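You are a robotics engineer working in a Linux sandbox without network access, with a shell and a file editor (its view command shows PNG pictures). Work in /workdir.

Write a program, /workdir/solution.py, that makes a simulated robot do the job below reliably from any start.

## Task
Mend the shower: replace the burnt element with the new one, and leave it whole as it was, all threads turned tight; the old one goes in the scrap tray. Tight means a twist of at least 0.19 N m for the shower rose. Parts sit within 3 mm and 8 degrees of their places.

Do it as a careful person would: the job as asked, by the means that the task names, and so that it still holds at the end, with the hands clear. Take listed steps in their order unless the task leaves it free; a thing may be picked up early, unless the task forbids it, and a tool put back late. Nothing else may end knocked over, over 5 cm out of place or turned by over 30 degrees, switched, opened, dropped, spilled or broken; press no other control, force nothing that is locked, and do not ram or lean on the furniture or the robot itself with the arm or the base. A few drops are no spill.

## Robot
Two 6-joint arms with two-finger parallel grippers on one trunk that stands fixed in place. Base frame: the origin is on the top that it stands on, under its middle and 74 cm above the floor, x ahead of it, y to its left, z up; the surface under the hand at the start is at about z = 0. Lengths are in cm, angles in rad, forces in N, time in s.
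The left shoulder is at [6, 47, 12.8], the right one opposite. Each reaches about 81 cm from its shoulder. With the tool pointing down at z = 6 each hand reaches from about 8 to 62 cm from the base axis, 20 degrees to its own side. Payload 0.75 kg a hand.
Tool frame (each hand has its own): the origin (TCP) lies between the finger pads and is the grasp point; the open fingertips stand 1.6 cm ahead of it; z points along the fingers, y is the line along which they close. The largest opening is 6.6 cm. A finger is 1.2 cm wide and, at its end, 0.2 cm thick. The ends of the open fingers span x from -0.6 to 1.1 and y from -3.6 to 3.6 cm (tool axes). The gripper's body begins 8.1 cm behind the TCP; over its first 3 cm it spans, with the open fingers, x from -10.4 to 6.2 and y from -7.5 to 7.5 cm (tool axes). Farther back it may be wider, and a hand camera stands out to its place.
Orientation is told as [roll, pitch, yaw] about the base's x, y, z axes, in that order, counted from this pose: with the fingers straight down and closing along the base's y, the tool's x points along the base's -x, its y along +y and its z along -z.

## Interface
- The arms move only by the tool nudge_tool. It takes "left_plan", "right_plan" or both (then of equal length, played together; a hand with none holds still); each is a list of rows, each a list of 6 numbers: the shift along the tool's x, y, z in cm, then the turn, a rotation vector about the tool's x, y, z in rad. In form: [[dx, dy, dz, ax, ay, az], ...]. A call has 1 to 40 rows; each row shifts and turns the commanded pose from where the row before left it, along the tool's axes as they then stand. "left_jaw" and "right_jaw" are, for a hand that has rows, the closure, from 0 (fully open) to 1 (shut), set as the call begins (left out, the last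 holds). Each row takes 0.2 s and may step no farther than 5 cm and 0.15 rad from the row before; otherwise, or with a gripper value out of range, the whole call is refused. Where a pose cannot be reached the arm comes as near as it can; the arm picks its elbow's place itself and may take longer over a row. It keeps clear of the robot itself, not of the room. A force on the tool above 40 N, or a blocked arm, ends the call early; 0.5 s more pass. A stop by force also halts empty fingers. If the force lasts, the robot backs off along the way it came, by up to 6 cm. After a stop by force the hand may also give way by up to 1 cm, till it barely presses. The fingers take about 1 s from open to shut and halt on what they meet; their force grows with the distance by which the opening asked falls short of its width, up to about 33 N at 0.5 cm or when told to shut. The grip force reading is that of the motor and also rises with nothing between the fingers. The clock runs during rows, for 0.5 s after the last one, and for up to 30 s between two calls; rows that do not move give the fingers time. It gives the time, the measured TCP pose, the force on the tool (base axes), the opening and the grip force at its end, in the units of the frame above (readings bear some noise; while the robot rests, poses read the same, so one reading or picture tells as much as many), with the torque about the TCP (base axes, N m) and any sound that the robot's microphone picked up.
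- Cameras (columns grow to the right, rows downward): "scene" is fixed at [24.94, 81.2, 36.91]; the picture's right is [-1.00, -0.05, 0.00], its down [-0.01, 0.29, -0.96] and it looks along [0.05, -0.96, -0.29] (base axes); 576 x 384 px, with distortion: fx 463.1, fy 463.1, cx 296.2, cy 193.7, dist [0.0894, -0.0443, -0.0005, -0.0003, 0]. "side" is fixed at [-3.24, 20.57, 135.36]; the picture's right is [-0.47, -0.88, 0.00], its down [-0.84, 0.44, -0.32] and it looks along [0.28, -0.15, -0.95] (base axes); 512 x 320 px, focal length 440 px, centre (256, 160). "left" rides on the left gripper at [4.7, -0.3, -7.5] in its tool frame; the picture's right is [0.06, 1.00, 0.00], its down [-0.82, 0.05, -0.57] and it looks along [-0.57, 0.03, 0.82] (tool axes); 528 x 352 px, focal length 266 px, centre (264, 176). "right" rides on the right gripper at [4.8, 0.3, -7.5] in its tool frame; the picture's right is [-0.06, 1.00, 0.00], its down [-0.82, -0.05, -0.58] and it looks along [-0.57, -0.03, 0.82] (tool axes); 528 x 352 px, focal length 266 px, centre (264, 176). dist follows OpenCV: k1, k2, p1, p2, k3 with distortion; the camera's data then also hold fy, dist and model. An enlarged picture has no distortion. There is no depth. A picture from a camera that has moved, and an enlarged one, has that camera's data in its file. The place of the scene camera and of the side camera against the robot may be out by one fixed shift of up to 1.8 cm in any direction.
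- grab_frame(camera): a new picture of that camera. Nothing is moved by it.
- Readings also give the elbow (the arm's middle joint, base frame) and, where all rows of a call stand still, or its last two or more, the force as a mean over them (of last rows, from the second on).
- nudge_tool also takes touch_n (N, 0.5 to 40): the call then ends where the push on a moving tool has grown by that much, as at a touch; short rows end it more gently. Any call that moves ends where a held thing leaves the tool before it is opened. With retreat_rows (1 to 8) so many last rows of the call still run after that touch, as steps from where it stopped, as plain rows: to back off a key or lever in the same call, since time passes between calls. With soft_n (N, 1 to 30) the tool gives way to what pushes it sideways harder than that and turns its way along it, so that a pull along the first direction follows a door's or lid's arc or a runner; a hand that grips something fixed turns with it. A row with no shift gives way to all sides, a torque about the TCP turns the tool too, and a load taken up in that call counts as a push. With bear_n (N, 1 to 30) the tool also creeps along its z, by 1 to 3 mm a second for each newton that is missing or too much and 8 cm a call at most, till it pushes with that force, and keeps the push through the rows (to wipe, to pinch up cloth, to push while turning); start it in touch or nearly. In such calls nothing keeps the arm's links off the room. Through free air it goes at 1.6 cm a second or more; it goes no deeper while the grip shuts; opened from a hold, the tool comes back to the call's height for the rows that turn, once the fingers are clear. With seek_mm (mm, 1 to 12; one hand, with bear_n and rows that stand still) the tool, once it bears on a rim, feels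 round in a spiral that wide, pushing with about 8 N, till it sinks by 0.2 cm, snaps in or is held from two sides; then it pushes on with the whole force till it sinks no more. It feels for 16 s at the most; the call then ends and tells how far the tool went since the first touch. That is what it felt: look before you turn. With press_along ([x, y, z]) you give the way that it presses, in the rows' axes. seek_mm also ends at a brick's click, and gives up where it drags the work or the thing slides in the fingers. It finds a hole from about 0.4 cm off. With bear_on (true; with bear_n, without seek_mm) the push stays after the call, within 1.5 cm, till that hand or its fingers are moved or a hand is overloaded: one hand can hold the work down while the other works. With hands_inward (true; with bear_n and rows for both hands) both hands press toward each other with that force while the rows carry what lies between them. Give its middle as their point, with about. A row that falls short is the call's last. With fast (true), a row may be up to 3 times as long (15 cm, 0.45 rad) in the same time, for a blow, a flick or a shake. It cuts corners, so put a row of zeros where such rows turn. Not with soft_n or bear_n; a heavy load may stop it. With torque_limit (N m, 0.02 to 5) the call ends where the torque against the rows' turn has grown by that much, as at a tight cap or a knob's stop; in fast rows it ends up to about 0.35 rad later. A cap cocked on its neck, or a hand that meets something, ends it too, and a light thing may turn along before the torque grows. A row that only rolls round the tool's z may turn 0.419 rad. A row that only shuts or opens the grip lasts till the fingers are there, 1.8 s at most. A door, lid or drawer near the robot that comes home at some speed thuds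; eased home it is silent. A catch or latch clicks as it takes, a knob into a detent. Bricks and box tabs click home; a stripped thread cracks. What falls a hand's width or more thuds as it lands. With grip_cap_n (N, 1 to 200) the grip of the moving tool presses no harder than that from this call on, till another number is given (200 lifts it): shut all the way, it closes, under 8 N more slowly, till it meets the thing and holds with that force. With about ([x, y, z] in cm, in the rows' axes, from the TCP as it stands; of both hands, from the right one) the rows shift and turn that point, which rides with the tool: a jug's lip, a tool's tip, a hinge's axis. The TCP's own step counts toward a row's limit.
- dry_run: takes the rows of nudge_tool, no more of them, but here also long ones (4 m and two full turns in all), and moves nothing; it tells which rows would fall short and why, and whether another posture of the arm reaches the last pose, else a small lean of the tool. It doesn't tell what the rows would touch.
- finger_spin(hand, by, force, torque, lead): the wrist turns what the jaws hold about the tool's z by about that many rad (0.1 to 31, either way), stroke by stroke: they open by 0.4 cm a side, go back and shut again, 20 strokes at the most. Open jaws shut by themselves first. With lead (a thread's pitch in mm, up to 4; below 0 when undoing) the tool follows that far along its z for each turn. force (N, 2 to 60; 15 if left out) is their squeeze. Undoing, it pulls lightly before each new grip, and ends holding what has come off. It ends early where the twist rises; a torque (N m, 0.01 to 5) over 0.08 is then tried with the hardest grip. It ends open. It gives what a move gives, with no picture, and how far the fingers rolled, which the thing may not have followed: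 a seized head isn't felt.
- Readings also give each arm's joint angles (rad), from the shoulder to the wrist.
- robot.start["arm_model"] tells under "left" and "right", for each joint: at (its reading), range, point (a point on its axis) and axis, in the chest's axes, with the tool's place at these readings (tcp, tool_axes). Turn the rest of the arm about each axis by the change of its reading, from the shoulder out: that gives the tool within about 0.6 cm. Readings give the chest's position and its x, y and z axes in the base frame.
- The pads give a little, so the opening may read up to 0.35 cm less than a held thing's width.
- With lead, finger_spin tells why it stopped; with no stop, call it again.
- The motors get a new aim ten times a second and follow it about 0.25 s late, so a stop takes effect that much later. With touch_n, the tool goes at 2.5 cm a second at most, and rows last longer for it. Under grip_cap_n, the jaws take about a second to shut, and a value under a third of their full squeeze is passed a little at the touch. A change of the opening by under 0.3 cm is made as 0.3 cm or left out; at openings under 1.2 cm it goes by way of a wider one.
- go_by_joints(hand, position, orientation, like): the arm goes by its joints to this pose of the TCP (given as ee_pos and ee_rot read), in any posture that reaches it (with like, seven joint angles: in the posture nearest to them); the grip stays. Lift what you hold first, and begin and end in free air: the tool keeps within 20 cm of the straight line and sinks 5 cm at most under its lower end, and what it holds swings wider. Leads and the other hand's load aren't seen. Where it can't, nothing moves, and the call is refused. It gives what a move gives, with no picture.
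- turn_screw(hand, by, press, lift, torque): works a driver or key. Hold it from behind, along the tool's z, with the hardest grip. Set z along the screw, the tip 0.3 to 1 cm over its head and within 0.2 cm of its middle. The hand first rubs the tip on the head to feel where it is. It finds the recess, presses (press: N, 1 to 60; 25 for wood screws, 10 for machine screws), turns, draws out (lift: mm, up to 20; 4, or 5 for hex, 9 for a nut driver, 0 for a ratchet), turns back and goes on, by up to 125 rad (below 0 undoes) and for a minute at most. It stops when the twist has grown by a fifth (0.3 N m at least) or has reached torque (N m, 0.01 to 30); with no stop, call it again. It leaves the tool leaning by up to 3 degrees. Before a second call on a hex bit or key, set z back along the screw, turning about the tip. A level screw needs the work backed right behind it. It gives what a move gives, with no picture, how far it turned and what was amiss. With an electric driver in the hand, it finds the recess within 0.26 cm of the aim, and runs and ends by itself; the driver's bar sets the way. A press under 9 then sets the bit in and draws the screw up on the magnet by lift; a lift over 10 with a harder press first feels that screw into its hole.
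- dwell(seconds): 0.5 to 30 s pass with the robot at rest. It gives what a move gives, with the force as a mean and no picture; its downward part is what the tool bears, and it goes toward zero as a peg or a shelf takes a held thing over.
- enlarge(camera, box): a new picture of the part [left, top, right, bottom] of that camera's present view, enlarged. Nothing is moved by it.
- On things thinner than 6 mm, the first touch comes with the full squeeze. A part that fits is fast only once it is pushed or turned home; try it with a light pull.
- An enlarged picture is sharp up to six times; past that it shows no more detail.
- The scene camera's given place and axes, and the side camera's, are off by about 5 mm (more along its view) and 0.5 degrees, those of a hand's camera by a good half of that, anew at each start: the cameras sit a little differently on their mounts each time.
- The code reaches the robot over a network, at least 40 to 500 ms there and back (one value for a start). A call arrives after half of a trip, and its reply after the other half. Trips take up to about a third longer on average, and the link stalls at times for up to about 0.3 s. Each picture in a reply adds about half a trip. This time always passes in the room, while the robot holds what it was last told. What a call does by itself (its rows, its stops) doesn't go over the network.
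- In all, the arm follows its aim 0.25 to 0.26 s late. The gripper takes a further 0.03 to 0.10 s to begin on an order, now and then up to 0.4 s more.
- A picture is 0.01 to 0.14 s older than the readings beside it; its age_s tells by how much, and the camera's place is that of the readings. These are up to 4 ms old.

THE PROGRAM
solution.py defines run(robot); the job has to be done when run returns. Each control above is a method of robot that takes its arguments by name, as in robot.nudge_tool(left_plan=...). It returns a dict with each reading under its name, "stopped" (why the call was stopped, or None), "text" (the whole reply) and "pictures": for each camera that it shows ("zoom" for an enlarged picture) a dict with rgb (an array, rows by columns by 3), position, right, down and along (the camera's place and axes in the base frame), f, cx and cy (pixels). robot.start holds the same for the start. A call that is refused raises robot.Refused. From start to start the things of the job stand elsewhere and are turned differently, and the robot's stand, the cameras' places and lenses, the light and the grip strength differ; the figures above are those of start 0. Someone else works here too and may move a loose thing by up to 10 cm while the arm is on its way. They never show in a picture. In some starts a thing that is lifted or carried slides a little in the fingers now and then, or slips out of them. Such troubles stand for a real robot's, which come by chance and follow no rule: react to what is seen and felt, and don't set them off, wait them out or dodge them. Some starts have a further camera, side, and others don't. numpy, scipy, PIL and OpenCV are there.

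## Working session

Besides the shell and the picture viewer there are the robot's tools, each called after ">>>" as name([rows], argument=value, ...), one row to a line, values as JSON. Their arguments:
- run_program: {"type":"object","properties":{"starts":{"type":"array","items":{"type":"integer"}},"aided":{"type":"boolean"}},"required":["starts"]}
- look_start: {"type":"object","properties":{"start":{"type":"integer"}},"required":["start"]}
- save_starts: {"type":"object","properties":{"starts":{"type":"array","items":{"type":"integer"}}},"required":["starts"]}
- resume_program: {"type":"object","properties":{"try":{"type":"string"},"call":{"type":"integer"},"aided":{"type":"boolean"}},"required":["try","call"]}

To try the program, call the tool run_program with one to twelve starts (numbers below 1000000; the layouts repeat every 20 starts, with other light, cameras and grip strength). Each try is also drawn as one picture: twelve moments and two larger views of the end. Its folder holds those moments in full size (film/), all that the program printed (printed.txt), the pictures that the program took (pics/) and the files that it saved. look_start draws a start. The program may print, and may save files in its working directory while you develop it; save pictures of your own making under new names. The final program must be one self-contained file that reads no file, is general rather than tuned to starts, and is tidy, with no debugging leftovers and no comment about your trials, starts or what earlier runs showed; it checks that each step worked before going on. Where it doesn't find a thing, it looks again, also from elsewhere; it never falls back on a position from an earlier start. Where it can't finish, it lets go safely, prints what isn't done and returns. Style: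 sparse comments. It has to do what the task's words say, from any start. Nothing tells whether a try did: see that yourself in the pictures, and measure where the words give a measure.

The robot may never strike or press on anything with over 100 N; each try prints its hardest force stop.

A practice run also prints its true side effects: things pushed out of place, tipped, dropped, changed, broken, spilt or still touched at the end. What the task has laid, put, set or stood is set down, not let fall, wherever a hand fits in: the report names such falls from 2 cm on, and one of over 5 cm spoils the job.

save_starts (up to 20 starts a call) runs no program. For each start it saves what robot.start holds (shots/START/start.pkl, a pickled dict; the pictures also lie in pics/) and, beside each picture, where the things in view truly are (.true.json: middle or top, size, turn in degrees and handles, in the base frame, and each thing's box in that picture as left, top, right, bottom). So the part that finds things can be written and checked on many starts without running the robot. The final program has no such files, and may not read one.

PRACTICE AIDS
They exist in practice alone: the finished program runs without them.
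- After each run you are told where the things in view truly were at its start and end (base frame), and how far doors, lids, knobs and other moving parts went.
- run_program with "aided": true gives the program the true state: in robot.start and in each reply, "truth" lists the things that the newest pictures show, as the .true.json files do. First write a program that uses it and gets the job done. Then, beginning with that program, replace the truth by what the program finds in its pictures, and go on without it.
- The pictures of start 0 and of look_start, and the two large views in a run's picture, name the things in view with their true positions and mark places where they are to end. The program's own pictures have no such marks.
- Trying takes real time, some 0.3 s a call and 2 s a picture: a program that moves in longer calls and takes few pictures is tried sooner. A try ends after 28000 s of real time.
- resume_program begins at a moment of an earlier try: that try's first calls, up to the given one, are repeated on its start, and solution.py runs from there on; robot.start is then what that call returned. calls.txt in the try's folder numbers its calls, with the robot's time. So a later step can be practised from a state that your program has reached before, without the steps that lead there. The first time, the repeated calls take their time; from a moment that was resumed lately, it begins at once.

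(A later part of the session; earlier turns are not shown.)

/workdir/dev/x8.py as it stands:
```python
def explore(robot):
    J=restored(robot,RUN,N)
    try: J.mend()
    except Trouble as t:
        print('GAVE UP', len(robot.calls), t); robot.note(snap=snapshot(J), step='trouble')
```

>>> run_program(starts=[610,611,612,613,614,615,616,617,618,619], aided=false)

```text
start 610: the program ran to its end; ended at 872 s after 440 calls; force stops 0; side effects: none; picture: runs/054_start610/film.png
truly, at the start (base frame, cm): new element middle [16.1, -8.9, 1.0], turned 127.0 degrees; shower rose middle [31.5, -10.0, 11.1], turned -90.0 degrees; shower scrap top [31.5, 23.0, 0.4], turned -90.0 degrees; slotted block middle [30.0, 7.0, 0.8], turned -90.0 degrees; scrap tray middle [31.5, 23.0, 1.5], turned -90.0 degrees; shower leaflet middle [56.6, -14.6, 13.3], turned -98.0 degrees
truly, at the end (base frame, cm): new element middle [31.5, -10.0, 10.5], turned 90.0 degrees; shower rose middle [31.5, -10.0, 11.1], turned 88.0 degrees; burnt element middle [32.5, 23.2, 1.4], turned -134.0 degrees; shower scrap top [31.5, 23.0, 0.4], turned -90.0 degrees; scrap tray middle [31.5, 23.0, 1.5], turned -90.0 degrees; slotted block middle [30.0, 7.0, 0.8], turned -90.0 degrees; shower leaflet middle [56.6, -14.6, 13.3], turned -98.0 degrees
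The new element is in, the shower is closed and tight, and the burnt element is in the scrap tray.

start 611: the program ran to its end; ended at 677 s after 408 calls; force stops 0; side effects: none; picture: runs/054_start611/film.png
truly, at the start (base frame, cm): new element middle [17.3, -9.3, 1.0], turned 96.0 degrees; shower rose middle [36.5, -15.0, 11.1], turned -90.0 degrees; shower scrap top [36.5, 18.0, 0.4], turned -90.0 degrees; slotted block middle [35.0, 2.0, 0.8], turned -90.0 degrees; scrap tray middle [36.5, 18.0, 1.5], turned -90.0 degrees; shower leaflet middle [64.2, -16.0, 13.3], turned -93.0 degrees
truly, at the end (base frame, cm): new element middle [36.5, -15.0, 10.5], turned 89.0 degrees; shower rose middle [36.5, -15.0, 11.1], turned 87.0 degrees; burnt element middle [36.6, 18.8, 1.4], turned -137.0 degrees; shower scrap top [36.5, 18.0, 0.4], turned -90.0 degrees; scrap tray middle [36.5, 18.0, 1.5], turned -90.0 degrees; slotted block middle [35.0, 2.0, 0.8], turned -90.0 degrees
The new element is in, the shower is closed and tight, and the burnt element is in the scrap tray.

start 612: the program ran to its end; ended at 739 s after 435 calls; force stops 0; side effects: none; picture: runs/054_start612/film.png
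truly, at the start (base frame, cm): new element middle [26.9, 2.0, 1.0], turned 38.0 degrees; shower rose middle [36.5, -10.0, 11.1], turned -90.0 degrees; shower scrap top [36.5, 23.0, 0.4], turned -90.0 degrees; slotted block middle [35.0, 7.0, 0.8], turned -90.0 degrees; scrap tray middle [36.5, 23.0, 1.5], turned -90.0 degrees; shower leaflet middle [63.5, -13.7, 13.3], turned -100.0 degrees
truly, at the end (base frame, cm): new element middle [36.5, -10.0, 10.5], turned 91.0 degrees; shower rose middle [36.5, -10.0, 11.1], turned 91.0 degrees; burnt element middle [36.9, 23.6, 1.4], turned -130.0 degrees; shower scrap top [36.5, 23.0, 0.4], turned -90.0 degrees; scrap tray middle [36.5, 23.0, 1.5], turned -90.0 degrees; slotted block middle [35.0, 7.0, 0.8], turned -90.0 degrees; shower leaflet middle [63.5, -13.7, 13.3], turned -100.0 degrees
The new element is in, the shower is closed and tight, and the burnt element is in the scrap tray.

start 613: the program ran to its end; ended at 794 s after 474 calls; force stops 0; side effects: none; picture: runs/054_start613/film.png
truly, at the start (base frame, cm): new element middle [25.4, 0.1, 1.0], turned 127.0 degrees; shower rose middle [36.5, -15.0, 11.1], turned -90.0 degrees; shower scrap top [36.5, 18.0, 0.4], turned -90.0 degrees; slotted block middle [35.0, 2.0, 0.8], turned -90.0 degrees; scrap tray middle [36.5, 18.0, 1.5], turned -90.0 degrees; shower leaflet middle [64.3, -5.1, 13.3], turned -86.0 degrees
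truly, at the end (base frame, cm): new element middle [36.5, -15.0, 10.5], turned 90.0 degrees; heating cup middle [36.5, -15.0, 10.7], turned -92.0 degrees; shower rose middle [36.5, -15.0, 11.1], turned 91.0 degrees; burnt element middle [36.9, 18.6, 1.4], turned -135.0 degrees; shower scrap top [36.5, 18.0, 0.4], turned -90.0 degrees; scrap tray middle [36.5, 18.0, 1.5], turned -90.0 degrees; slotted block middle [35.0, 2.0, 0.8], turned -90.0 degrees
The new element is in, the shower is closed and tight, and the burnt element is in the scrap tray.

start 614: the program ran to its end; ended at 649 s after 398 calls; force stops 0; side effects: none; picture: runs/054_start614/film.png
truly, at the start (base frame, cm): new element middle [12.2, -5.7, 1.0], turned 169.0 degrees; shower rose middle [26.5, -5.0, 11.1], turned -90.0 degrees; shower scrap top [26.5, 28.0, 0.4], turned -90.0 degrees; slotted block middle [25.0, 12.0, 0.8], turned -90.0 degrees; scrap tray middle [26.5, 28.0, 1.5], turned -90.0 degrees; shower leaflet middle [55.5, -1.6, 13.3], turned -90.0 degrees
truly, at the end (base frame, cm): new element middle [39.4, -18.9, 1.0], turned 29.0 degrees; shower rose middle [26.5, -5.0, 11.1], turned 78.0 degrees; burnt element middle [27.7, 28.4, 1.4], turned -133.0 degrees; shower scrap top [26.5, 28.0, 0.4], turned -90.0 degrees; scrap tray middle [26.5, 28.0, 1.5], turned -90.0 degrees; slotted block middle [25.0, 12.0, 0.8], turned -90.0 degrees
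The new element is in, the shower is closed and tight, and the burnt element is in the scrap tray.

start 615: the program ran to its end; ended at 665 s after 424 calls; force stops 0; side effects: none; picture: runs/054_start615/film.png
truly, at the start (base frame, cm): new element middle [48.3, 6.3, 1.0], turned -73.0 degrees; shower rose middle [36.5, -15.0, 11.1], turned -90.0 degrees; shower scrap top [36.5, 18.0, 0.4], turned -90.0 degrees; slotted block middle [35.0, 2.0, 0.8], turned -90.0 degrees; scrap tray middle [36.5, 18.0, 1.5], turned -90.0 degrees; shower leaflet middle [64.8, -13.6, 13.3], turned -85.0 degrees
truly, at the end (base frame, cm): new element middle [36.5, -15.0, 10.5], turned 90.0 degrees; shower rose middle [36.5, -15.0, 11.1], turned 78.0 degrees; burnt element middle [36.6, 18.6, 1.4], turned -135.0 degrees; shower scrap top [36.5, 18.0, 0.4], turned -90.0 degrees; scrap tray middle [36.5, 18.0, 1.5], turned -90.0 degrees; slotted block middle [35.0, 2.0, 0.8], turned -90.0 degrees
The new element is in, the shower is closed and tight, and the burnt element is in the scrap tray.

start 616: the program ran to its end; ended at 743 s after 435 calls; force stops 0; side effects: none; picture: runs/054_start616/film.png
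truly, at the start (base frame, cm): new element middle [34.4, -5.5, 1.0], turned 100.0 degrees; shower rose middle [36.5, -15.0, 11.1], turned -90.0 degrees; shower scrap top [36.5, 18.0, 0.4], turned -90.0 degrees; slotted block middle [35.0, 2.0, 0.8], turned -90.0 degrees; scrap tray middle [36.5, 18.0, 1.5], turned -90.0 degrees; shower leaflet middle [66.6, -17.4, 13.3], turned -88.0 degrees
truly, at the end (base frame, cm): new element middle [36.5, -15.0, 10.5], turned 90.0 degrees; shower rose middle [36.5, -15.0, 11.1], turned 92.0 degrees; burnt element middle [37.1, 18.7, 1.4], turned -143.0 degrees; shower scrap top [36.5, 18.0, 0.4], turned -90.0 degrees; scrap tray middle [36.5, 18.0, 1.5], turned -90.0 degrees; slotted block middle [35.0, 2.0, 0.8], turned -90.0 degrees
The new element is in, the shower is closed and tight, and the burnt element is in the scrap tray.

start 617: the program ran to its end; ended at 659 s after 423 calls; force stops 0; side effects: none; picture: runs/054_start617/film.png
truly, at the start (base frame, cm): new element middle [25.1, -4.9, 1.0], turned -112.0 degrees; shower rose middle [36.5, -10.0, 11.1], turned -90.0 degrees; shower scrap top [36.5, 23.0, 0.4], turned -90.0 degrees; slotted block middle [35.0, 7.0, 0.8], turned -90.0 degrees; scrap tray middle [36.5, 23.0, 1.5], turned -90.0 degrees; shower leaflet middle [62.2, -21.1, 13.3], turned -98.0 degrees
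truly, at the end (base frame, cm): new element middle [36.5, -10.0, 10.5], turned 90.0 degrees; shower rose middle [36.5, -10.0, 11.1], turned 21.0 degrees; burnt element middle [36.7, 23.8, 1.4], turned -132.0 degrees; shower scrap top [36.5, 23.0, 0.4], turned -90.0 degrees; scrap tray middle [36.5, 23.0, 1.5], turned -90.0 degrees; slotted block middle [35.0, 7.0, 0.8], turned -90.0 degrees; shower leaflet middle [62.2, -21.1, 13.3], turned -98.0 degrees
The new element is in, the shower is closed and tight, and the burnt element is in the scrap tray.

start 618: the program ran to its end; ended at 770 s after 458 calls; force stops 0; side effects: none; picture: runs/054_start618/film.png
truly, at the start (base frame, cm): new element middle [23.5, -14.0, 1.0], turned 56.0 degrees; shower rose middle [36.5, -15.0, 11.1], turned -90.0 degrees; shower scrap top [36.5, 18.0, 0.4], turned -90.0 degrees; slotted block middle [35.0, 2.0, 0.8], turned -90.0 degrees; scrap tray middle [36.5, 18.0, 1.5], turned -90.0 degrees; shower leaflet middle [65.5, -25.4, 13.3], turned -88.0 degrees
truly, at the end (base frame, cm): new element middle [36.5, -15.0, 10.5], turned 89.0 degrees; shower rose middle [36.5, -15.0, 11.1], turned 90.0 degrees; burnt element middle [36.3, 17.7, 1.6], turned 139.0 degrees; shower scrap top [36.5, 18.0, 0.4], turned -90.0 degrees; scrap tray middle [36.5, 18.0, 1.5], turned -90.0 degrees; slotted block middle [35.0, 2.0, 0.8], turned -90.0 degrees; shower leaflet middle [65.5, -25.4, 13.3], turned -88.0 degrees
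The new element is in, the shower is closed and tight, and the burnt element is in the scrap tray.

start 619: the program ran to its end; ended at 762 s after 401 calls; force stops 0; side effects: none; picture: runs/054_start619/film.png
truly, at the start (base frame, cm): new element middle [29.1, 1.4, 1.0], turned -1.0 degrees; shower rose middle [36.5, -5.0, 11.1], turned -90.0 degrees; shower scrap top [36.5, 28.0, 0.4], turned -90.0 degrees; slotted block middle [35.0, 12.0, 0.8], turned -90.0 degrees; scrap tray middle [36.5, 28.0, 1.5], turned -90.0 degrees; shower leaflet middle [61.5, 1.8, 13.3], turned -84.0 degrees
truly, at the end (base frame, cm): new element middle [36.5, -5.0, 10.5], turned 89.0 degrees; shower rose middle [36.5, -5.0, 11.1], turned 84.0 degrees; burnt element middle [36.8, 29.2, 1.6], turned 154.0 degrees; shower scrap top [36.5, 28.0, 0.4], turned -90.0 degrees; scrap tray middle [36.5, 28.0, 1.5], turned -90.0 degrees; slotted block middle [35.0, 12.0, 0.8], turned -90.0 degrees
The new element is in, the shower is closed and tight, and the burnt element is in the scrap tray.
```

View /workdir/runs/054_start614/film.png

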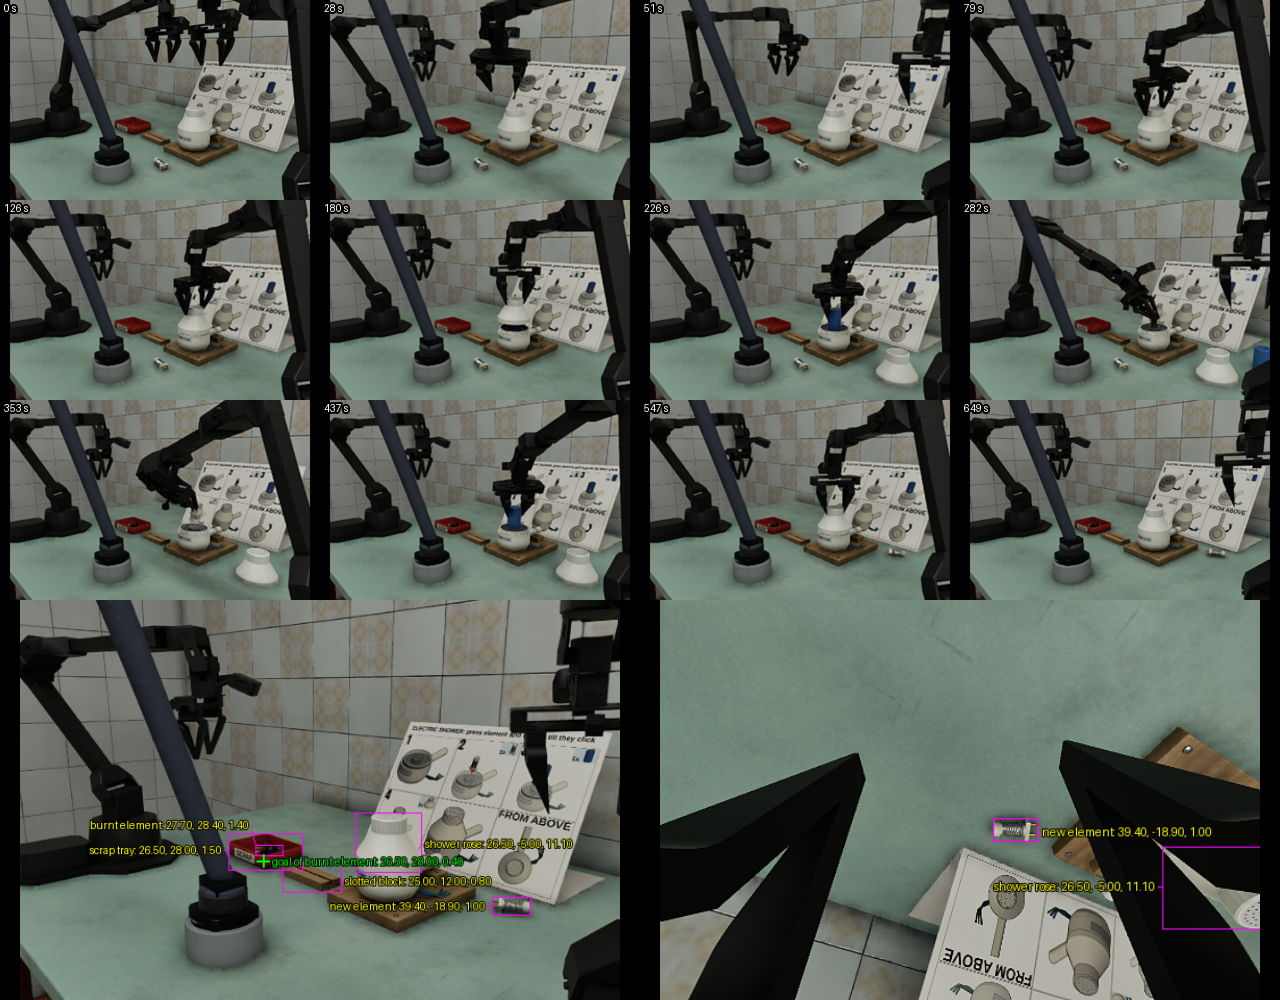

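```bash
cd /workdir; ls; ls src; wc -l src/*; ls runs/054_start614; ls runs/054_start614/pics | wc -l; cat build.sh res.sh; cut -c1-170 runs/054_start614/calls.txt | sed -n 170,300p
```

```text
__pycache__
build.sh
dev
keep
pics
res.sh
runs
shots
solution.py
src
start0
a_geom.py
b_view.py
c_shapes.py
d_chain.py
d_room.py
e_arm.py
f_things.py
g_bench.py
h_job.py
  118 src/a_geom.py
  275 src/b_view.py
  149 src/c_shapes.py
   71 src/d_chain.py
   78 src/d_room.py
  324 src/e_arm.py
   84 src/f_things.py
  259 src/g_bench.py
  599 src/h_job.py
 1957 total
calls.txt
film
film.png
pics
printed.txt
solution.py
166
#!/bin/sh
# dev build: ./build.sh [dev/x6.py]
cd /workdir; cat src/*.py dev/logwrap.py dev/hooks.py ${1:-dev/x6.py} > solution.py; python -m py_compile solution.py
#!/bin/sh
# resume build: ./res.sh RUN N [dev/x8.py]
cd /workdir; (cat src/*.py dev/logwrap.py dev/hooks.py; echo "RUN,N='$1',$2"; cat ${3:-dev/x8.py}) > solution.py; python -m py_compile solution.py
170 287.0 s nudge_tool
171 288.3 s nudge_tool
172 288.4 s enlarge
173 291.1 s nudge_tool
174 291.2 s enlarge
175 291.6 s grab_frame
176 291.9 s enlarge
177 293.8 s nudge_tool
178 295.3 s nudge_tool
179 296.7 s nudge_tool
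180 298.2 s nudge_tool
181 299.6 s nudge_tool
182 301.1 s nudge_tool
183 302.5 s nudge_tool
184 303.9 s nudge_tool
185 305.2 s nudge_tool
186 306.6 s nudge_tool
187 307.9 s nudge_tool
188 309.2 s nudge_tool
189 310.9 s nudge_tool
190 312.5 s nudge_tool
191 312.7 s enlarge
192 313.1 s grab_frame
193 314.7 s nudge_tool
194 317.5 s nudge_tool
195 317.7 s enlarge
196 318.3 s grab_frame
197 327.9 s nudge_tool
198 328.1 s enlarge
199 329.9 s nudge_tool
200 331.2 s nudge_tool
201 332.4 s nudge_tool
202 333.7 s nudge_tool
203 334.9 s nudge_tool
204 336.2 s nudge_tool
205 337.5 s nudge_tool
206 338.7 s nudge_tool
207 340.8 s nudge_tool
208 342.1 s nudge_tool
209 343.3 s nudge_tool
210 344.6 s nudge_tool
211 345.8 s nudge_tool
212 347.1 s nudge_tool
213 347.2 s enlarge
214 353.4 s nudge_tool
215 354.6 s nudge_tool
216 354.8 s enlarge
217 355.1 s enlarge
218 356.6 s nudge_tool
219 357.8 s nudge_tool
220 358.0 s enlarge
221 358.3 s enlarge
222 359.8 s nudge_tool
223 361.1 s nudge_tool
224 362.4 s nudge_tool
225 363.6 s nudge_tool
226 363.8 s enlarge
227 364.1 s enlarge
228 365.6 s nudge_tool
229 366.9 s nudge_tool
230 367.0 s enlarge
231 367.4 s enlarge
232 368.8 s nudge_tool
233 370.1 s nudge_tool
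234 370.2 s enlarge
235 370.6 s enlarge
236 372.3 s nudge_tool
237 374.5 s nudge_tool
238 376.2 s nudge_tool
239 377.4 s nudge_tool
240 377.6 s enlarge
241 378.0 s enlarge
242 379.6 s nudge_tool
243 381.1 s nudge_tool
244 382.6 s nudge_tool
245 383.8 s nudge_tool
246 385.0 s nudge_tool
247 386.7 s nudge_tool
248 392.1 s nudge_tool
249 392.3 s enlarge
250 393.7 s nudge_tool
251 394.9 s nudge_tool
252 396.2 s nudge_tool
253 397.4 s nudge_tool
254 398.9 s nudge_tool
255 400.1 s nudge_tool
256 401.4 s nudge_tool
257 402.6 s nudge_tool
258 403.9 s nudge_tool
259 406.1 s nudge_tool
260 407.4 s nudge_tool
261 408.6 s nudge_tool
262 409.9 s nudge_tool
263 411.1 s nudge_tool
264 411.3 s enlarge
265 415.1 s nudge_tool
266 416.3 s nudge_tool
267 416.4 s enlarge
268 416.7 s enlarge
269 418.2 s nudge_tool
270 419.5 s nudge_tool
271 420.8 s nudge_tool
272 422.0 s nudge_tool
273 422.1 s enlarge
274 422.4 s enlarge
275 423.9 s nudge_tool
276 425.2 s nudge_tool
277 425.3 s enlarge
278 425.6 s enlarge
279 427.1 s nudge_tool
280 428.4 s nudge_tool
281 429.6 s nudge_tool
282 429.7 s enlarge
283 430.0 s enlarge
284 431.5 s nudge_tool
285 432.8 s nudge_tool
286 434.1 s nudge_tool
287 434.2 s enlarge
288 434.5 s enlarge
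289 436.0 s nudge_tool
290 437.2 s nudge_tool
291 438.5 s nudge_tool
292 438.6 s enlarge
293 438.9 s enlarge
294 440.4 s nudge_tool
295 441.7 s nudge_tool
296 443.1 s nudge_tool
297 444.6 s nudge_tool
298 446.0 s nudge_tool
299 447.5 s nudge_tool
300 448.9 s nudge_tool
```

```bash
cd /workdir && sed -n 1,330p src/h_job.py
```

```text
# ---------------------------------------------------------------- handling

BACK = frame(-4.5 * Z)
CUP_LEAN, PULL_LEAN, PICK_LEAN = 0.35, 0.87, 0.6
SWINGS = 0, 0.5, -0.5, 1, -1, 1.6, -1.6
ELEMENT_TOP = PEDESTAL_TOP + CORE[-1][1]


def grasp_upright(height, azimuth, lean):
    """A grasp of a standing thing at this height above its foot."""
    return lambda pose: frame(apply(pose, height * Z), turn_onto(Z, pose[:3, 2]) @ tool_axes(azimuth, lean))


def grasp_lying(thing, lean, bank=0.0, flip=True, aside=0.0, endwise=False):
    """A grasp of a lying thing, leaning toward its foot, with the fingertips just above what it lies on."""
    def grasp(pose):
        foot = heading(-pose[:3, 2])
        azimuth = foot + endwise * np.pi / 2
        axes = rot(level(azimuth) * bank) @ tool_axes(azimuth, lean, np.pi * flip)
        tips = hand_points(FULL_OPENING if endwise else thing.width + 1.5)[len(HOUSING):] @ axes[2]
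        contact = apply(pose, thing.middle if endwise else min(thing.hold, thing.high[2] - 1) * Z)
        contact += aside * level(foot + np.pi / 2)
        height = thing.width / 2 + 0.2 * thing.on_edge
        return frame(contact + axes[:, 2] * min((0.12 - height - tips.min()) / axes[2, 2], 0), axes)
    return grasp


class Handler(Bench):
    """Picks, carries, sets down, pulls out and pushes home."""

    def take(self, arm, thing, grasp, opening=FULL_OPENING):
        """Goes to the thing, looks once more, and shuts the fingers on it."""
        self.use(arm).travel(grasp(thing.pose) @ BACK)
        if thing in self.seated:
            self.see_shower(arm)
        elif not self.spot(arm, thing, [[thing.pose]], 1.5, max(0.55 - 0.08 * thing.misses, 0.3)):
            thing.misses += 1
            raise Lost(thing)
        thing.misses, pose = 0, grasp(thing.pose)
        if opening < FULL_OPENING:
            arm.open(opening)
        for stop, stride in ((pose @ frame(-2.2 * Z), 1.2), (pose, 0.8)):
            if arm.slide(stop, stride):
                arm.settle(stop, 0.11, 4)
            self.check_down(arm, stop)
        self.shut_on(arm, thing)

    def check_down(self, arm, pose):
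        """If the hand has stayed above this pose, notes an obstacle under it and backs off."""
        if arm.pose[2, 3] > pose[2, 3] + 0.8:
            points = arm.body(arm.q, arm.opening)[0]
            lowest = points[points[:, 2] < points[:, 2].min() + 0.6]
            self.room.solids[f'snag {len(self.room.solids)}'] = cloud(lowest, 0.5)
            arm.slide(arm.pose @ BACK, 1.2)
            raise Trouble(f'something is in the way of the {arm.hand} hand')

    def shut_on(self, arm, thing):
        grip = inv(arm.pose) @ thing.pose
        endwise = abs(grip[1, 2]) > 0.7
        least, most = (thing.high[2], thing.size[2]) if endwise else (thing.width, thing.width)
        if not least - 0.5 < arm.shut() < most + 0.25:
            self.let_go(arm, 1.2)
            raise Lost(thing)
        grip[1, 3] -= apply(grip, thing.middle if endwise else thing.hold * Z)[1]
        arm.held, thing.grip = thing, grip
        self.record(thing, None)

    def loosen(self, arm, by=FULL_OPENING):
        if arm.held:
            self.record(arm.held, arm.pose @ arm.held.grip)
        arm.held = None
        arm.open(arm.opening + by)

    def let_go(self, arm, by=FULL_OPENING):
        """Opens the fingers by this much, draws back along them, and opens them fully."""
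        self.loosen(arm, by)
        arm.slide(arm.pose @ BACK, 1.2)
        arm.open()

    def lift(self, arm, height):
        arm.slide(shifted(arm.pose, height * Z))
        self.check_grip(arm)

    def check_grip(self, arm):
        """Measures how the thing sits in the fingers, in which it may have slid or swung."""
        thing = arm.held
        view = arm.look(apply(arm.pose @ thing.grip, thing.points), 6)
        spread = [0.4] * 3 + [0.06, 0.06, 0.001 if thing.round else 0.1]
        fit = locate(view, thing.shape, [arm.pose @ thing.grip], 1.0, spread)
        if fit.support < (0.8 if thing.round else 0.65):
            swung = [arm.pose @ frame(axes=rot(Y * swing)) @ thing.grip for swing in (0.15, -0.15, 0.35, -0.35)]
            slid = [arm.pose @ frame((x, 0, z)) @ thing.grip for x in (-0.3, 0, 0.3) for z in (-0.5, 0, 0.5)]
            others = [fit_outline(view, thing.shape, pose, spread, WIDE_REACHES) for pose in slid if thing.round]
            other = max(others + [locate(view, thing.shape, swung, 1.5, spread)], key=lambda other: other.support)
            fit = other if other.support > fit.support + 0.12 else fit
        if fit.support > 0.5:
            thing.grip = inv(arm.pose) @ fit.pose
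        return fit.support > 0.5

    def holding_at(self, arm, pose):
        """The tool's pose that puts what it holds in this pose."""
        return pose @ inv(arm.held.grip)

    def set_down(self, arm, pose):
        """Sets what the hand holds on the table in this pose, and lets go."""
        self.use(arm).travel(shifted(self.holding_at(arm, pose), 2.5 * Z))
        if arm.held.round:
            self.check_grip(arm)
        arm.slide(shifted(self.holding_at(arm, pose), -0.15 * Z), 0.9)
        self.check_down(arm, self.holding_at(arm, pose))
        self.let_go(arm, 1.6)

    def free_places(self, near, least, roomy):
        """Places on the table with at least that much room round them, roomy ones not far from near first."""
        places = lattice((12, -46, 0), (50, 24, 0), 2)[::2]
        room = self.table.room_around()(places)
        for name in ['leaflet', 'body'] + [thing.name for thing in self.things if thing.pose is not None]:
            room = np.minimum(room, self.room.solids[name](places + Z))
        merit = np.minimum(room, roomy) - 0.2 * np.linalg.norm(places - near, axis=1)
        return [places[i] for i in np.argsort(-merit) if room[i] > least]

    def park(self, arm):
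        """Sets the held thing on a free spot beside the shower: the rose and the cup upright, an element flat."""
        thing = self.use(arm).held
        axes = (arm.pose @ thing.grip)[:3, :3]
        rest = frame(axes=turn_onto(axes[:, 2], Z) @ axes)
        if not thing.round:
            rest = thing.laid(turn_onto(axes[:, 2], level(heading(axes[:, 2] + arm.pose[:3, 2] / 4))) @ axes)
        for turn in (0, 0.8, -0.8, 1.6, -1.6, 3.1):
            for place in self.free_places(apply(self.shower, -20 * Y), thing.high[0] + 2, thing.high[0] + 7):
                pose = frame(place, rot(Z * turn)) @ rest
                if all(arm.reaches(shifted(self.holding_at(arm, pose), z * Z), 1, 0.3, but=['table']) for z in (0, 6)):
                    return self.set_down(arm, pose)
        raise Trouble(f'no room to set the {thing.name} down')

    def can_take(self, arm, thing, pose, gap, margin, opening=None):
        clear = dict(opening=opening or thing.width + 1.5, but=['table', 'left', 'right', thing.name])
        return arm.reaches(pose, gap, margin, **clear) and arm.reaches(pose @ BACK, gap, margin, **clear)

    def plain_grasp(self, thing):
        """The arm, grasp and opening that pick a lying thing with the most room."""
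        choices = []
        kinds = [(False, thing.width + 1.5, 0)] + [(False, thing.width + 0.8, aside) for aside in (0, 0.25, -0.25)]
        kinds += [(True, FULL_OPENING, aside) for aside in (0, 0.25, -0.25) if not thing.round]
        for arm, flip, lean, bank, (endwise, opening, aside) in itertools.product(
                (self.right, self.left), (0, 1), (0, 0.2, -0.2, 0.4, -0.4), (0, 0.2, -0.2), kinds):
            grasp = grasp_lying(thing, lean, bank, flip, aside, endwise)
            if not (endwise and bank) and self.can_take(arm, thing, grasp(thing.pose), None, 0.05):
                q = arm.joints_for(grasp(thing.pose))
                gap = arm.gap(q, opening, ['table', 'left', 'right', thing.name])
                merit = (2 * min(gap, 0.8) + 2 * min(arm.chain.margin(q), 0.4) + 0.3 * (arm is self.right)
                         + 0.3 * (not endwise) * (opening - thing.width) - 0.5 * abs(lean) - 2 * abs(bank) - abs(aside))
                choices.append((merit, arm, grasp, opening))
        if not choices:
            raise Trouble(f'the {thing.name} is out of reach')
        return max(choices, key=lambda choice: choice[0])[1:]

    def tipping(self, thing, pose, gap, margin):
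        """The arm and the two grasps between which it can roll an element that lies in this pose, or None."""
        for arm, sense, flip in itertools.product((self.right, self.left), (1, -1), (0, 1)):
            grasps = [grasp_lying(thing, sense * lean, 0, flip, endwise=True) for lean in (-0.35, 0.5)]
            if all(self.can_take(arm, thing, grasp(pose), gap, margin, FULL_OPENING) for grasp in grasps):
                return arm, *grasps
        return None

    def needs_tipping(self, thing):
        return thing is self.new and thing.on_edge

    def relay(self, thing, taker, lean):
        """Lays a lying thing where it can be tipped flat, or where the taker can pick it with this lean or at all."""
        arm, grasp, opening = self.plain_grasp(thing)
        middle, grip = apply(thing.pose, thing.middle), inv(grasp(thing.pose)) @ thing.pose
        flat = thing.laid(thing.pose[:3, :3])
        places = self.free_places(middle, thing.size.max() / 2 + 1.5, 9)
        demands = (lean, 2, 0.35, 0.95), (lean, 1.3, 0.22, 0.7), (0, 2, 0.2, 0)
        turns = sorted(np.arange(-5, 7) * np.pi / 6, key=abs)
        for (wanted, gap, margin, elbow), place, turn in itertools.product(demands, places, turns):
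            pose = frame(place, rot(Z * turn)) @ flat
            if not self.can_take(arm, thing, pose @ inv(grip), 1.3, 0.1) or arm.joints_for(pose @ inv(grip))[2] < elbow:
                continue
            if (self.tipping(thing, pose, gap, margin) if wanted and self.needs_tipping(thing)
                    else self.can_take(taker, thing, grasp_lying(thing, wanted)(pose), gap, margin)):
                break
        else:
            raise Trouble(f'no place to lay the {thing.name}')
        self.take(arm, thing, grasp, opening)
        arm.slide(shifted(arm.pose, 3.5 * Z))
        self.set_down(arm, pose)
        self.confirm(thing, arm)

    def confirm(self, thing, arm):
        """Looks how a thing has come to rest where it was let go."""
        if not self.inspect(thing, thing.last_seen, 2, [arm]):
            raise Lost(thing)

    def tip_flat(self, thing, arm, first, last):
        """Takes an element by its ends and rolls it off the edge of its foot."""
        rolled = shifted(last(thing.pose), 0.3 * Z)
        self.take(arm, thing, first)
        arm.slide(shifted(arm.pose, 0.8 * Z))
        arm.slide(shifted(rolled, 0.5 * Z), 2)
        arm.slide(rolled)
        self.let_go(arm)
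        self.confirm(thing, arm)

    def pick_lying(self, arm, thing, lean):
        """Picks a lying thing with the fingers leaning toward its foot, after laying it to suit if need be."""
        grasp = grasp_lying(thing, lean)
        for gap, margin in ((0.8, 0.12), (0.8, 0.12), (0.5, 0.08), (0.3, 0.05), (0.3, 0.05)):
            if self.needs_tipping(thing):
                way = self.tipping(thing, thing.pose, gap, margin)
                if way:
                    self.tip_flat(thing, *way)
                    continue
            elif self.can_take(arm, thing, grasp(thing.pose), gap, margin):
                self.take(arm, thing, grasp, thing.width + 1.5)
                return self.lift(arm, 4)
            self.relay(thing, arm, lean)
        raise Trouble(f'the {thing.name} cannot be picked up')

    def pick_standing(self, arm, thing, azimuth, lean):
        """Picks a standing thing with this lean, after moving it to a roomier spot if need be."""
        for leans in ((lean, 0, -0.3, 0.5), (lean,)):
            ways = [(grasp_upright(thing.hold, azimuth + swing, tilt), tilt) for tilt in leans for swing in SWINGS]
            grasp, tilt = next((way for gap in (0.7, 0) for way in ways
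                                if self.can_take(arm, thing, way[0](thing.pose), gap, 0.1, FULL_OPENING)), ways[0])
            self.take(arm, thing, grasp)
            self.lift(arm, 3)
            if tilt == lean:
                return
            self.park(arm)

    def pull(self, arm, steps):
        """Pulls straight up, harder step by step; tells whether the hand rose."""
        start = arm.pose[2, 3]
        for _ in range(steps):
            going = arm.shift(0.35 * Z)
            if arm.pose[2, 3] > start + 0.55:
                return True
            if not going:
                break
        arm.ease()
        return False

    def force(self, arm, direction, done):
        """Presses harder step by step, with no sideways load, until done() holds."""
        for step, pace in ((3, 0.1), (6, 0.3), (14, 1.0)):
            for _ in range(int(33 / step)):
                if done() or not arm.push(direction * step, pace):
                    break
            if done():
                return True
            arm.ease()
        return False

    def pull_out(self, arm, clear):
        """Pulls the held part out of its seat, straight up by clear."""
        part, start = arm.held, arm.pose
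        if not (self.pull(arm, 9) or self.force(arm, Z, lambda: arm.pose[2, 3] > start[2, 3] + 0.7)):
            self.let_go(arm, 1.5)
            raise Trouble(f'the {part.name} does not come out')
        self.seated.remove(part)
        risen = arm.pose[2, 3] - start[2, 3]
        for height in (risen + 0.3, max(clear, risen + 0.6)):
            arm.slide(shifted(start, height * Z))
        self.check_grip(arm)

    def measure(self, arm, seat):
        """How the held part stands off its seat, from fresh pictures of both."""
        self.check_grip(arm)
        self.see_shower(arm, arm.look(apply(self.shower, ring(5.3, NECK_TOP, 16)[:, :3])))
        return offset(seat, arm.pose @ arm.held.grip)

    def enter(self, arm, seat, heights, mouth, within):
        """Brings the held part down over its seat and into it, mouth being the height at which it enters."""
        def over(height):
            return self.holding_at(arm, shifted(seat, height * Z))

        self.use(arm).travel(over(heights[0]))
        for height in heights:
            arm.slide(over(height))
            self.measure(arm, seat)
        for _ in range(10):
            for _ in range(3):
                arm.settle(over(mouth + 0.22), 0.8 * within, 8)
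                if length(self.measure(arm, seat)[:2]) < within:
                    break
            arm.slide(over(mouth - 0.5), 0.4)
            if self.measure(arm, seat)[2] < mouth - 0.25:
                arm.slide(over(0.15), 0.3)
                return
            arm.slide(shifted(arm.pose, 0.35 * Z))
        raise Trouble(f'the {arm.held.name} does not go into its seat')

    def fit(self, arm, seat, heights, mouth, within):
        """Puts the held part in its seat and pushes till it snaps, or till the hand creeps aside as it jams."""
        part = arm.held
        arm.sound = None
        self.enter(arm, seat, heights, mouth, within)
        if arm.sound == 'pop' and self.seated:
            self.seated[-1].done = False
            raise Trouble(f'the {self.seated[-1].name} came loose')
        arm.sound = None
        start, creep = arm.pose[:2, 3], 0.6 if part.round else 0.3
        self.force(arm, -Z, lambda: arm.sound == 'snap' or length(arm.pose[:2, 3] - start) > creep)
        arm.ease(0.6)
        off = self.measure(arm, seat)
        self.let_go(arm, 1.5)
        self.seated.append(part)
        self.record_shower()
        part.done = arm.sound == 'snap' and abs(off[2]) < 0.3
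        if not part.done:
            raise Trouble(f'the {part.name} did not snap home')


# ---------------------------------------------------------------- the job

STROKE, TRIES = 2.7, 9
NEARLY_HOME = 0.6  # turns
TIGHT, HOME = 0.38, 0.56  # twists as read, in N m; they include the wrist's friction


class Job(Handler):
    """The steps of the repair, and what to do when one of them fails."""

    def over_cup(self, arm):
        """The pose in which the held rose is clear above the cup, leaning no more than the reach asks for."""
        place = apply(self.shower, (FLOOR + CUP[-1][1] + self.rose.hold + 2) * Z)
```

```bash
cd /workdir && sed -n 330,600p src/h_job.py
```

```text
        place = apply(self.shower, (FLOOR + CUP[-1][1] + self.rose.hold + 2) * Z)
        for lean in (0, 0.1, 0.2, 0.3):
            pose = frame(place, tool_axes(arm.facing(place), lean))
            if arm.reaches(pose, margin=0.3):
                return pose
        raise Trouble('the shower is out of reach')

    def rose_over(self, arm, height):
        """The tool's pose that holds the rose upright at this height above its seat."""
        axes = (arm.pose @ self.rose.grip)[:3, :3]
        return self.holding_at(arm, frame(apply(self.shower, (SEAT + height) * Z), turn_onto(axes[:, 2], Z) @ axes))

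    def grip_rose(self, arm, roll):
        """Rolls the open hand to this angle and takes the rose by its knob."""
        rose = self.rose
        arm.roll_to(roll)
        self.record(rose, self.shower @ self.sitting(rose))
        arm.settle(frame(apply(rose.pose, rose.hold * Z), turn_onto(arm.pose[:3, 2], -Z) @ arm.pose[:3, :3]), 0.12, 5)
        self.shut_on(arm, rose)

    def turn_rose(self, arm, roll, **options):
        start = arm.roll
        free = arm.roll_to(roll, **options)
        self.undone -= (arm.roll - start) / (2 * np.pi)
        return free

    def take_rose_off(self):
        arm, rose = self.use(self.right), self.rose
        above = grasp_upright(rose.hold, arm.facing(rose.pose[:3, 3]), 0)(self.shower @ self.sitting(rose))
        arm.travel(above @ frame(-3.5 * Z))
        self.see_shower(arm)
        arm.slide(above)
        self.see_shower(arm)
        for _ in range(8):
            self.grip_rose(arm, STROKE)
            self.turn_rose(arm, -STROKE)
            if self.undone > TURNS and self.pull(arm, 4):
                break
            arm.ease()
            self.loosen(arm)
        else:
            raise Trouble('the rose does not come off')
        self.seated.remove(rose)
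        self.undone = TURNS
        arm.slide(self.rose_over(arm, 3))
        arm.roll_to(0)
        self.check_grip(arm)
        arm.slide(self.over_cup(arm))
        self.park(arm)

    def take_cup_off(self):
        arm, cup = self.right, self.cup
        self.take(arm, cup, grasp_upright(cup.hold, arm.facing(self.shower[:3, 3]), CUP_LEAN))
        self.pull_out(arm, ELEMENT_TOP - FLOOR + 1.5)
        self.park(arm)

    def in_tray(self, thing):
        place = apply(inv(self.tray.pose) @ thing.pose, thing.middle)
        return bool(in_box(place, TRAY[0] + [1, 1, -1], TRAY[1] - [1, 1, 0]))

    def over_tray(self, arm):
        """The tool's pose that lays the held element on the tray's floor, as flat as the hand allows."""
        thing, place = arm.held, self.tray.pose[:3, 3]
        body = apply(thing.grip, lattice((-0.6, -1.3, -PIN_LENGTH), (0.6, 1.3, CORE[-1][1]), 9))
        lowest, middle = np.vstack([body, hand_points(3.3)[len(HOUSING):]]), apply(thing.grip, thing.middle)
        turns = [tool_axes(arm.facing(place) + swing, lean) for swing in SWINGS for lean in (-0.45, -0.3, 0, 0.3)]
        poses = [frame([*(place - axes @ middle)[:2], TRAY_FLOOR + 0.1 - (lowest @ axes[2]).min()], axes)
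                 for axes in turns]
        for pose in sorted(poses, key=lambda pose: round(apply(pose, middle)[2], 1)):
            if all(arm.reaches(shifted(pose, z * Z), 1, 0.1, but=['table', 'unseen', self.tray.name]) for z in (0, 8)):
                return pose
        raise Trouble('the scrap tray is out of reach')

    def check_tray(self, arm):
        if not self.inspect(self.tray, self.tray.last_seen, 2, [arm]):
            self.find(self.tray)

    def scrap_burnt(self):
        arm, burnt = self.left, self.burnt
        if self.tray.pose is None:
            self.find(self.tray)
        if burnt in self.seated:
            middle = apply(self.shower, 9 * Z)
            if self.visit(arm, middle, 20, arm.facing(middle), 1.1):
                self.see_shower(arm)
            self.take(arm, burnt, grasp_upright(burnt.hold + 0.5, arm.facing(middle), PULL_LEAN), 4.2)
            self.pull_out(arm, 3.5)
        elif not self.in_tray(burnt):
            self.pick_lying(arm, burnt, 0.3)
        if arm.held:
            self.check_tray(arm)
            self.check_grip(arm)
            pose = self.over_tray(arm)
            self.use(arm).travel(shifted(pose, 8 * Z))
            arm.slide(pose, 1.5)
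            self.let_go(arm, 1.5)
            self.check_tray(arm)
        burnt.done = self.in_tray(burnt)
        if not burnt.done:
            raise Lost(burnt)

    def fit_new(self):
        arm, new = self.right, self.new
        ahead = level(arm.facing(self.shower[:3, 3]))
        if new in self.seated:
            azimuth = heading(self.shower[:3, 0] * (self.shower[:3, 0] @ ahead))
            self.take(arm, new, grasp_upright(new.hold, azimuth, np.pi / 2 - PICK_LEAN), 3.4)
            self.pull_out(arm, 3.5)
        else:
            if new.pose is None:
                self.find(new)
            self.pick_lying(arm, new, PICK_LEAN)
        seats = [self.shower @ new.seat @ frame(axes=rot(Z * turn)) for turn in (0, np.pi)]
        seat = max(seats, key=lambda seat: self.holding_at(arm, seat)[:3, 2] @ ahead)
        self.fit(arm, seat, (3.5, 1.8), PIN_LENGTH, 0.075)

    def stand_up(self, thing):
        if not thing.upright:
            self.pick_lying(self.right, thing, PICK_LEAN)
            self.park(self.right)

    def put_cup_back(self):
        arm, cup = self.right, self.cup
        azimuth, seat = arm.facing(self.shower[:3, 3]), self.shower @ cup.seat
        self.stand_up(cup)
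        self.pick_standing(arm, cup, azimuth, CUP_LEAN)
        seat = seat @ frame(axes=rot(Z * (azimuth - heading(-self.holding_at(arm, seat)[:3, 0]))))
        self.fit(arm, seat, (ELEMENT_TOP - FLOOR + 1.5, 4, 2.3), PEDESTAL_TOP - FLOOR, 0.1)

    def start_thread(self, arm):
        """Lowers the held rose over the cup onto the thread."""
        arm.travel(self.over_cup(arm))
        self.check_grip(arm)
        arm.sound = None
        arm.slide(self.rose_over(arm, 3))
        self.check_grip(arm)
        self.see_shower(arm)
        arm.roll_to(-STROKE)
        arm.settle(self.rose_over(arm, 3), 0.15, 3)
        arm.slide(self.rose_over(arm, 1.5))
        self.check_grip(arm)
        arm.settle(self.rose_over(arm, 1.5), 0.11, 6)
        arm.slide(self.rose_over(arm, 0.7), 0.4)
        arm.push(-5 * Z)
        self.seated.append(self.rose)
        self.undone = TURNS

    def turns_freely(self, arm, roll):
        """Turns the rose on; a stop far from its seat is tried again, as the wrist's friction can cause one."""
        for _ in range(2):
            free = self.turn_rose(arm, roll, pace=0.6, torque_limit=0.2)
            if free or self.undone < NEARLY_HOME:
                break
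        return free and arm.torque[2] < 0.25

    def tighten(self, arm):
        """Turns on in small steps till the rose comes to its stop; tells whether it is tight."""
        for _ in range(45):
            arm.command([arm.aim + np.eye(6)[5] * 0.012 * arm.chain.roll_sense], rest=3)
            if arm.torque[2] > HOME:
                break
        return arm.torque[2] > TIGHT

    def put_rose_back(self):
        arm, rose = self.right, self.rose
        self.stand_up(rose)
        self.pick_standing(arm, rose, arm.facing(rose.pose[:3, 3]), 0)
        self.start_thread(arm)
        while all(self.turns_freely(arm, roll) for roll in (0, STROKE)):
            arm.ease()
            self.loosen(arm)
            if self.undone < -2:
                self.undone = TURNS
                raise Trouble('the thread of the rose does not take')
            self.grip_rose(arm, -STROKE)
        cocked = self.undone > NEARLY_HOME
        tight = not cocked and self.tighten(arm)
        self.let_go(arm)
        self.undone = self.undone if cocked else 0.0
        self.record_shower()
        self.cup.done = arm.sound != 'pop'
        rose.done = tight and self.cup.done and self.rose_sits(arm)
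        if not rose.done:
            raise Trouble('the rose is not tight on its seat')

    def rose_sits(self, arm):
        """Whether a picture shows the rose down on the shower's body."""
        middle, seat = apply(self.shower, 8 * Z), self.rose.seat
        for swing in (0, 0.5, -0.5):
            if self.visit(arm, middle, 24, arm.facing(middle) + swing, 1.0):
                view = arm.look()
                self.see_shower(arm, view)
                base = fit_outline(view, BASE_SHAPE + ROSE_SHAPE.blank().at(seat), self.shower, [0.1] * 3 + [0.005] * 3)
                rose = locate(view, ROSE_SHAPE, [base.pose @ seat], 1, [0.1, 0.1, 0.5, 0.05, 0.05, 0.001])
                off = offset(base.pose @ seat, rose.pose)
                if rose.support > 0.6 and abs(off[2]) < 0.3 and length(off[3:5]) < 0.08:
                    return True
        return False

    def next_step(self):
        """The step that is due, as the things stand."""
        for part, step in ((self.rose, self.take_rose_off), (self.cup, self.take_cup_off)):
            if part in self.seated and not part.done:
                return step
        steps = ((self.burnt, self.scrap_burnt), (self.new, self.fit_new),
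                 (self.cup, self.put_cup_back), (self.rose, self.put_rose_back))
        return next((step for part, step in steps if not part.done), None)

    def free_hands(self):
        for arm in (self.left, self.right):
            if arm.held in self.seated:
                self.let_go(arm, 1.5)
                self.record_shower()
            elif arm.held:
                load = apply(arm.pose @ arm.held.grip, arm.held.points)
                top = max([NECK_TOP] + [part.seat[2, 3] + part.high[2] for part in self.seated])
                if self.over_shower(load.mean(0), 3):
                    arm.slide(shifted(arm.pose, max(top + 2 - load[:, 2].min(), 0) * Z))
                self.park(arm)
            elif arm.opening < FULL_OPENING - 0.3:
                self.let_go(arm, 0)

    def regain(self, thing):
        """Finds a lost thing; one that stands in the shower counts as seated, though not fast."""
        if thing in self.seated:
            self.seated.remove(thing)
        self.find(thing)
        if thing.upright and self.over_shower(thing.pose[:3, 3], -2):
            self.seated.append(thing)

    def mend(self):
        lost = None
        for troubles_left in range(TRIES, -1, -1):
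            try:
                self.free_hands()
                if lost:
                    self.regain(lost)
                    lost = None
                while self.next_step():
                    self.next_step()()
                return self.rest(self.right)
            except Trouble as trouble:
                lost = getattr(trouble, 'thing', lost)
                if not troubles_left:
                    raise

    def give_up(self):
        """Sets down what the hands hold, if need be right where they are, and sends them home."""
        ignoring = contextlib.suppress(Trouble, self.right.robot.Refused)
        with ignoring:
            self.free_hands()
        for arm in sorted((self.left, self.right), key=lambda arm: arm is not self.busy):
            with ignoring:
                if arm.held:
                    arm.slide(shifted(arm.pose, -arm.pose[2, 3] * Z))
                    self.let_go(arm, 1.5)
                self.rest(arm)


def run(robot):
    job = Job(robot)
    try:
        job.survey()
        job.mend()
    except (Trouble, robot.Refused) as trouble:
        job.give_up()
        missing = [part.name for part in (job.burnt, job.new, job.cup, job.rose) if not part.done]
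        print(f'Stopped: {trouble}. Not put where it belongs: {", ".join(missing) or "nothing"}.')
    else:
        print('The new element is in, the shower is closed and tight, and the burnt element is in the scrap tray.')
```

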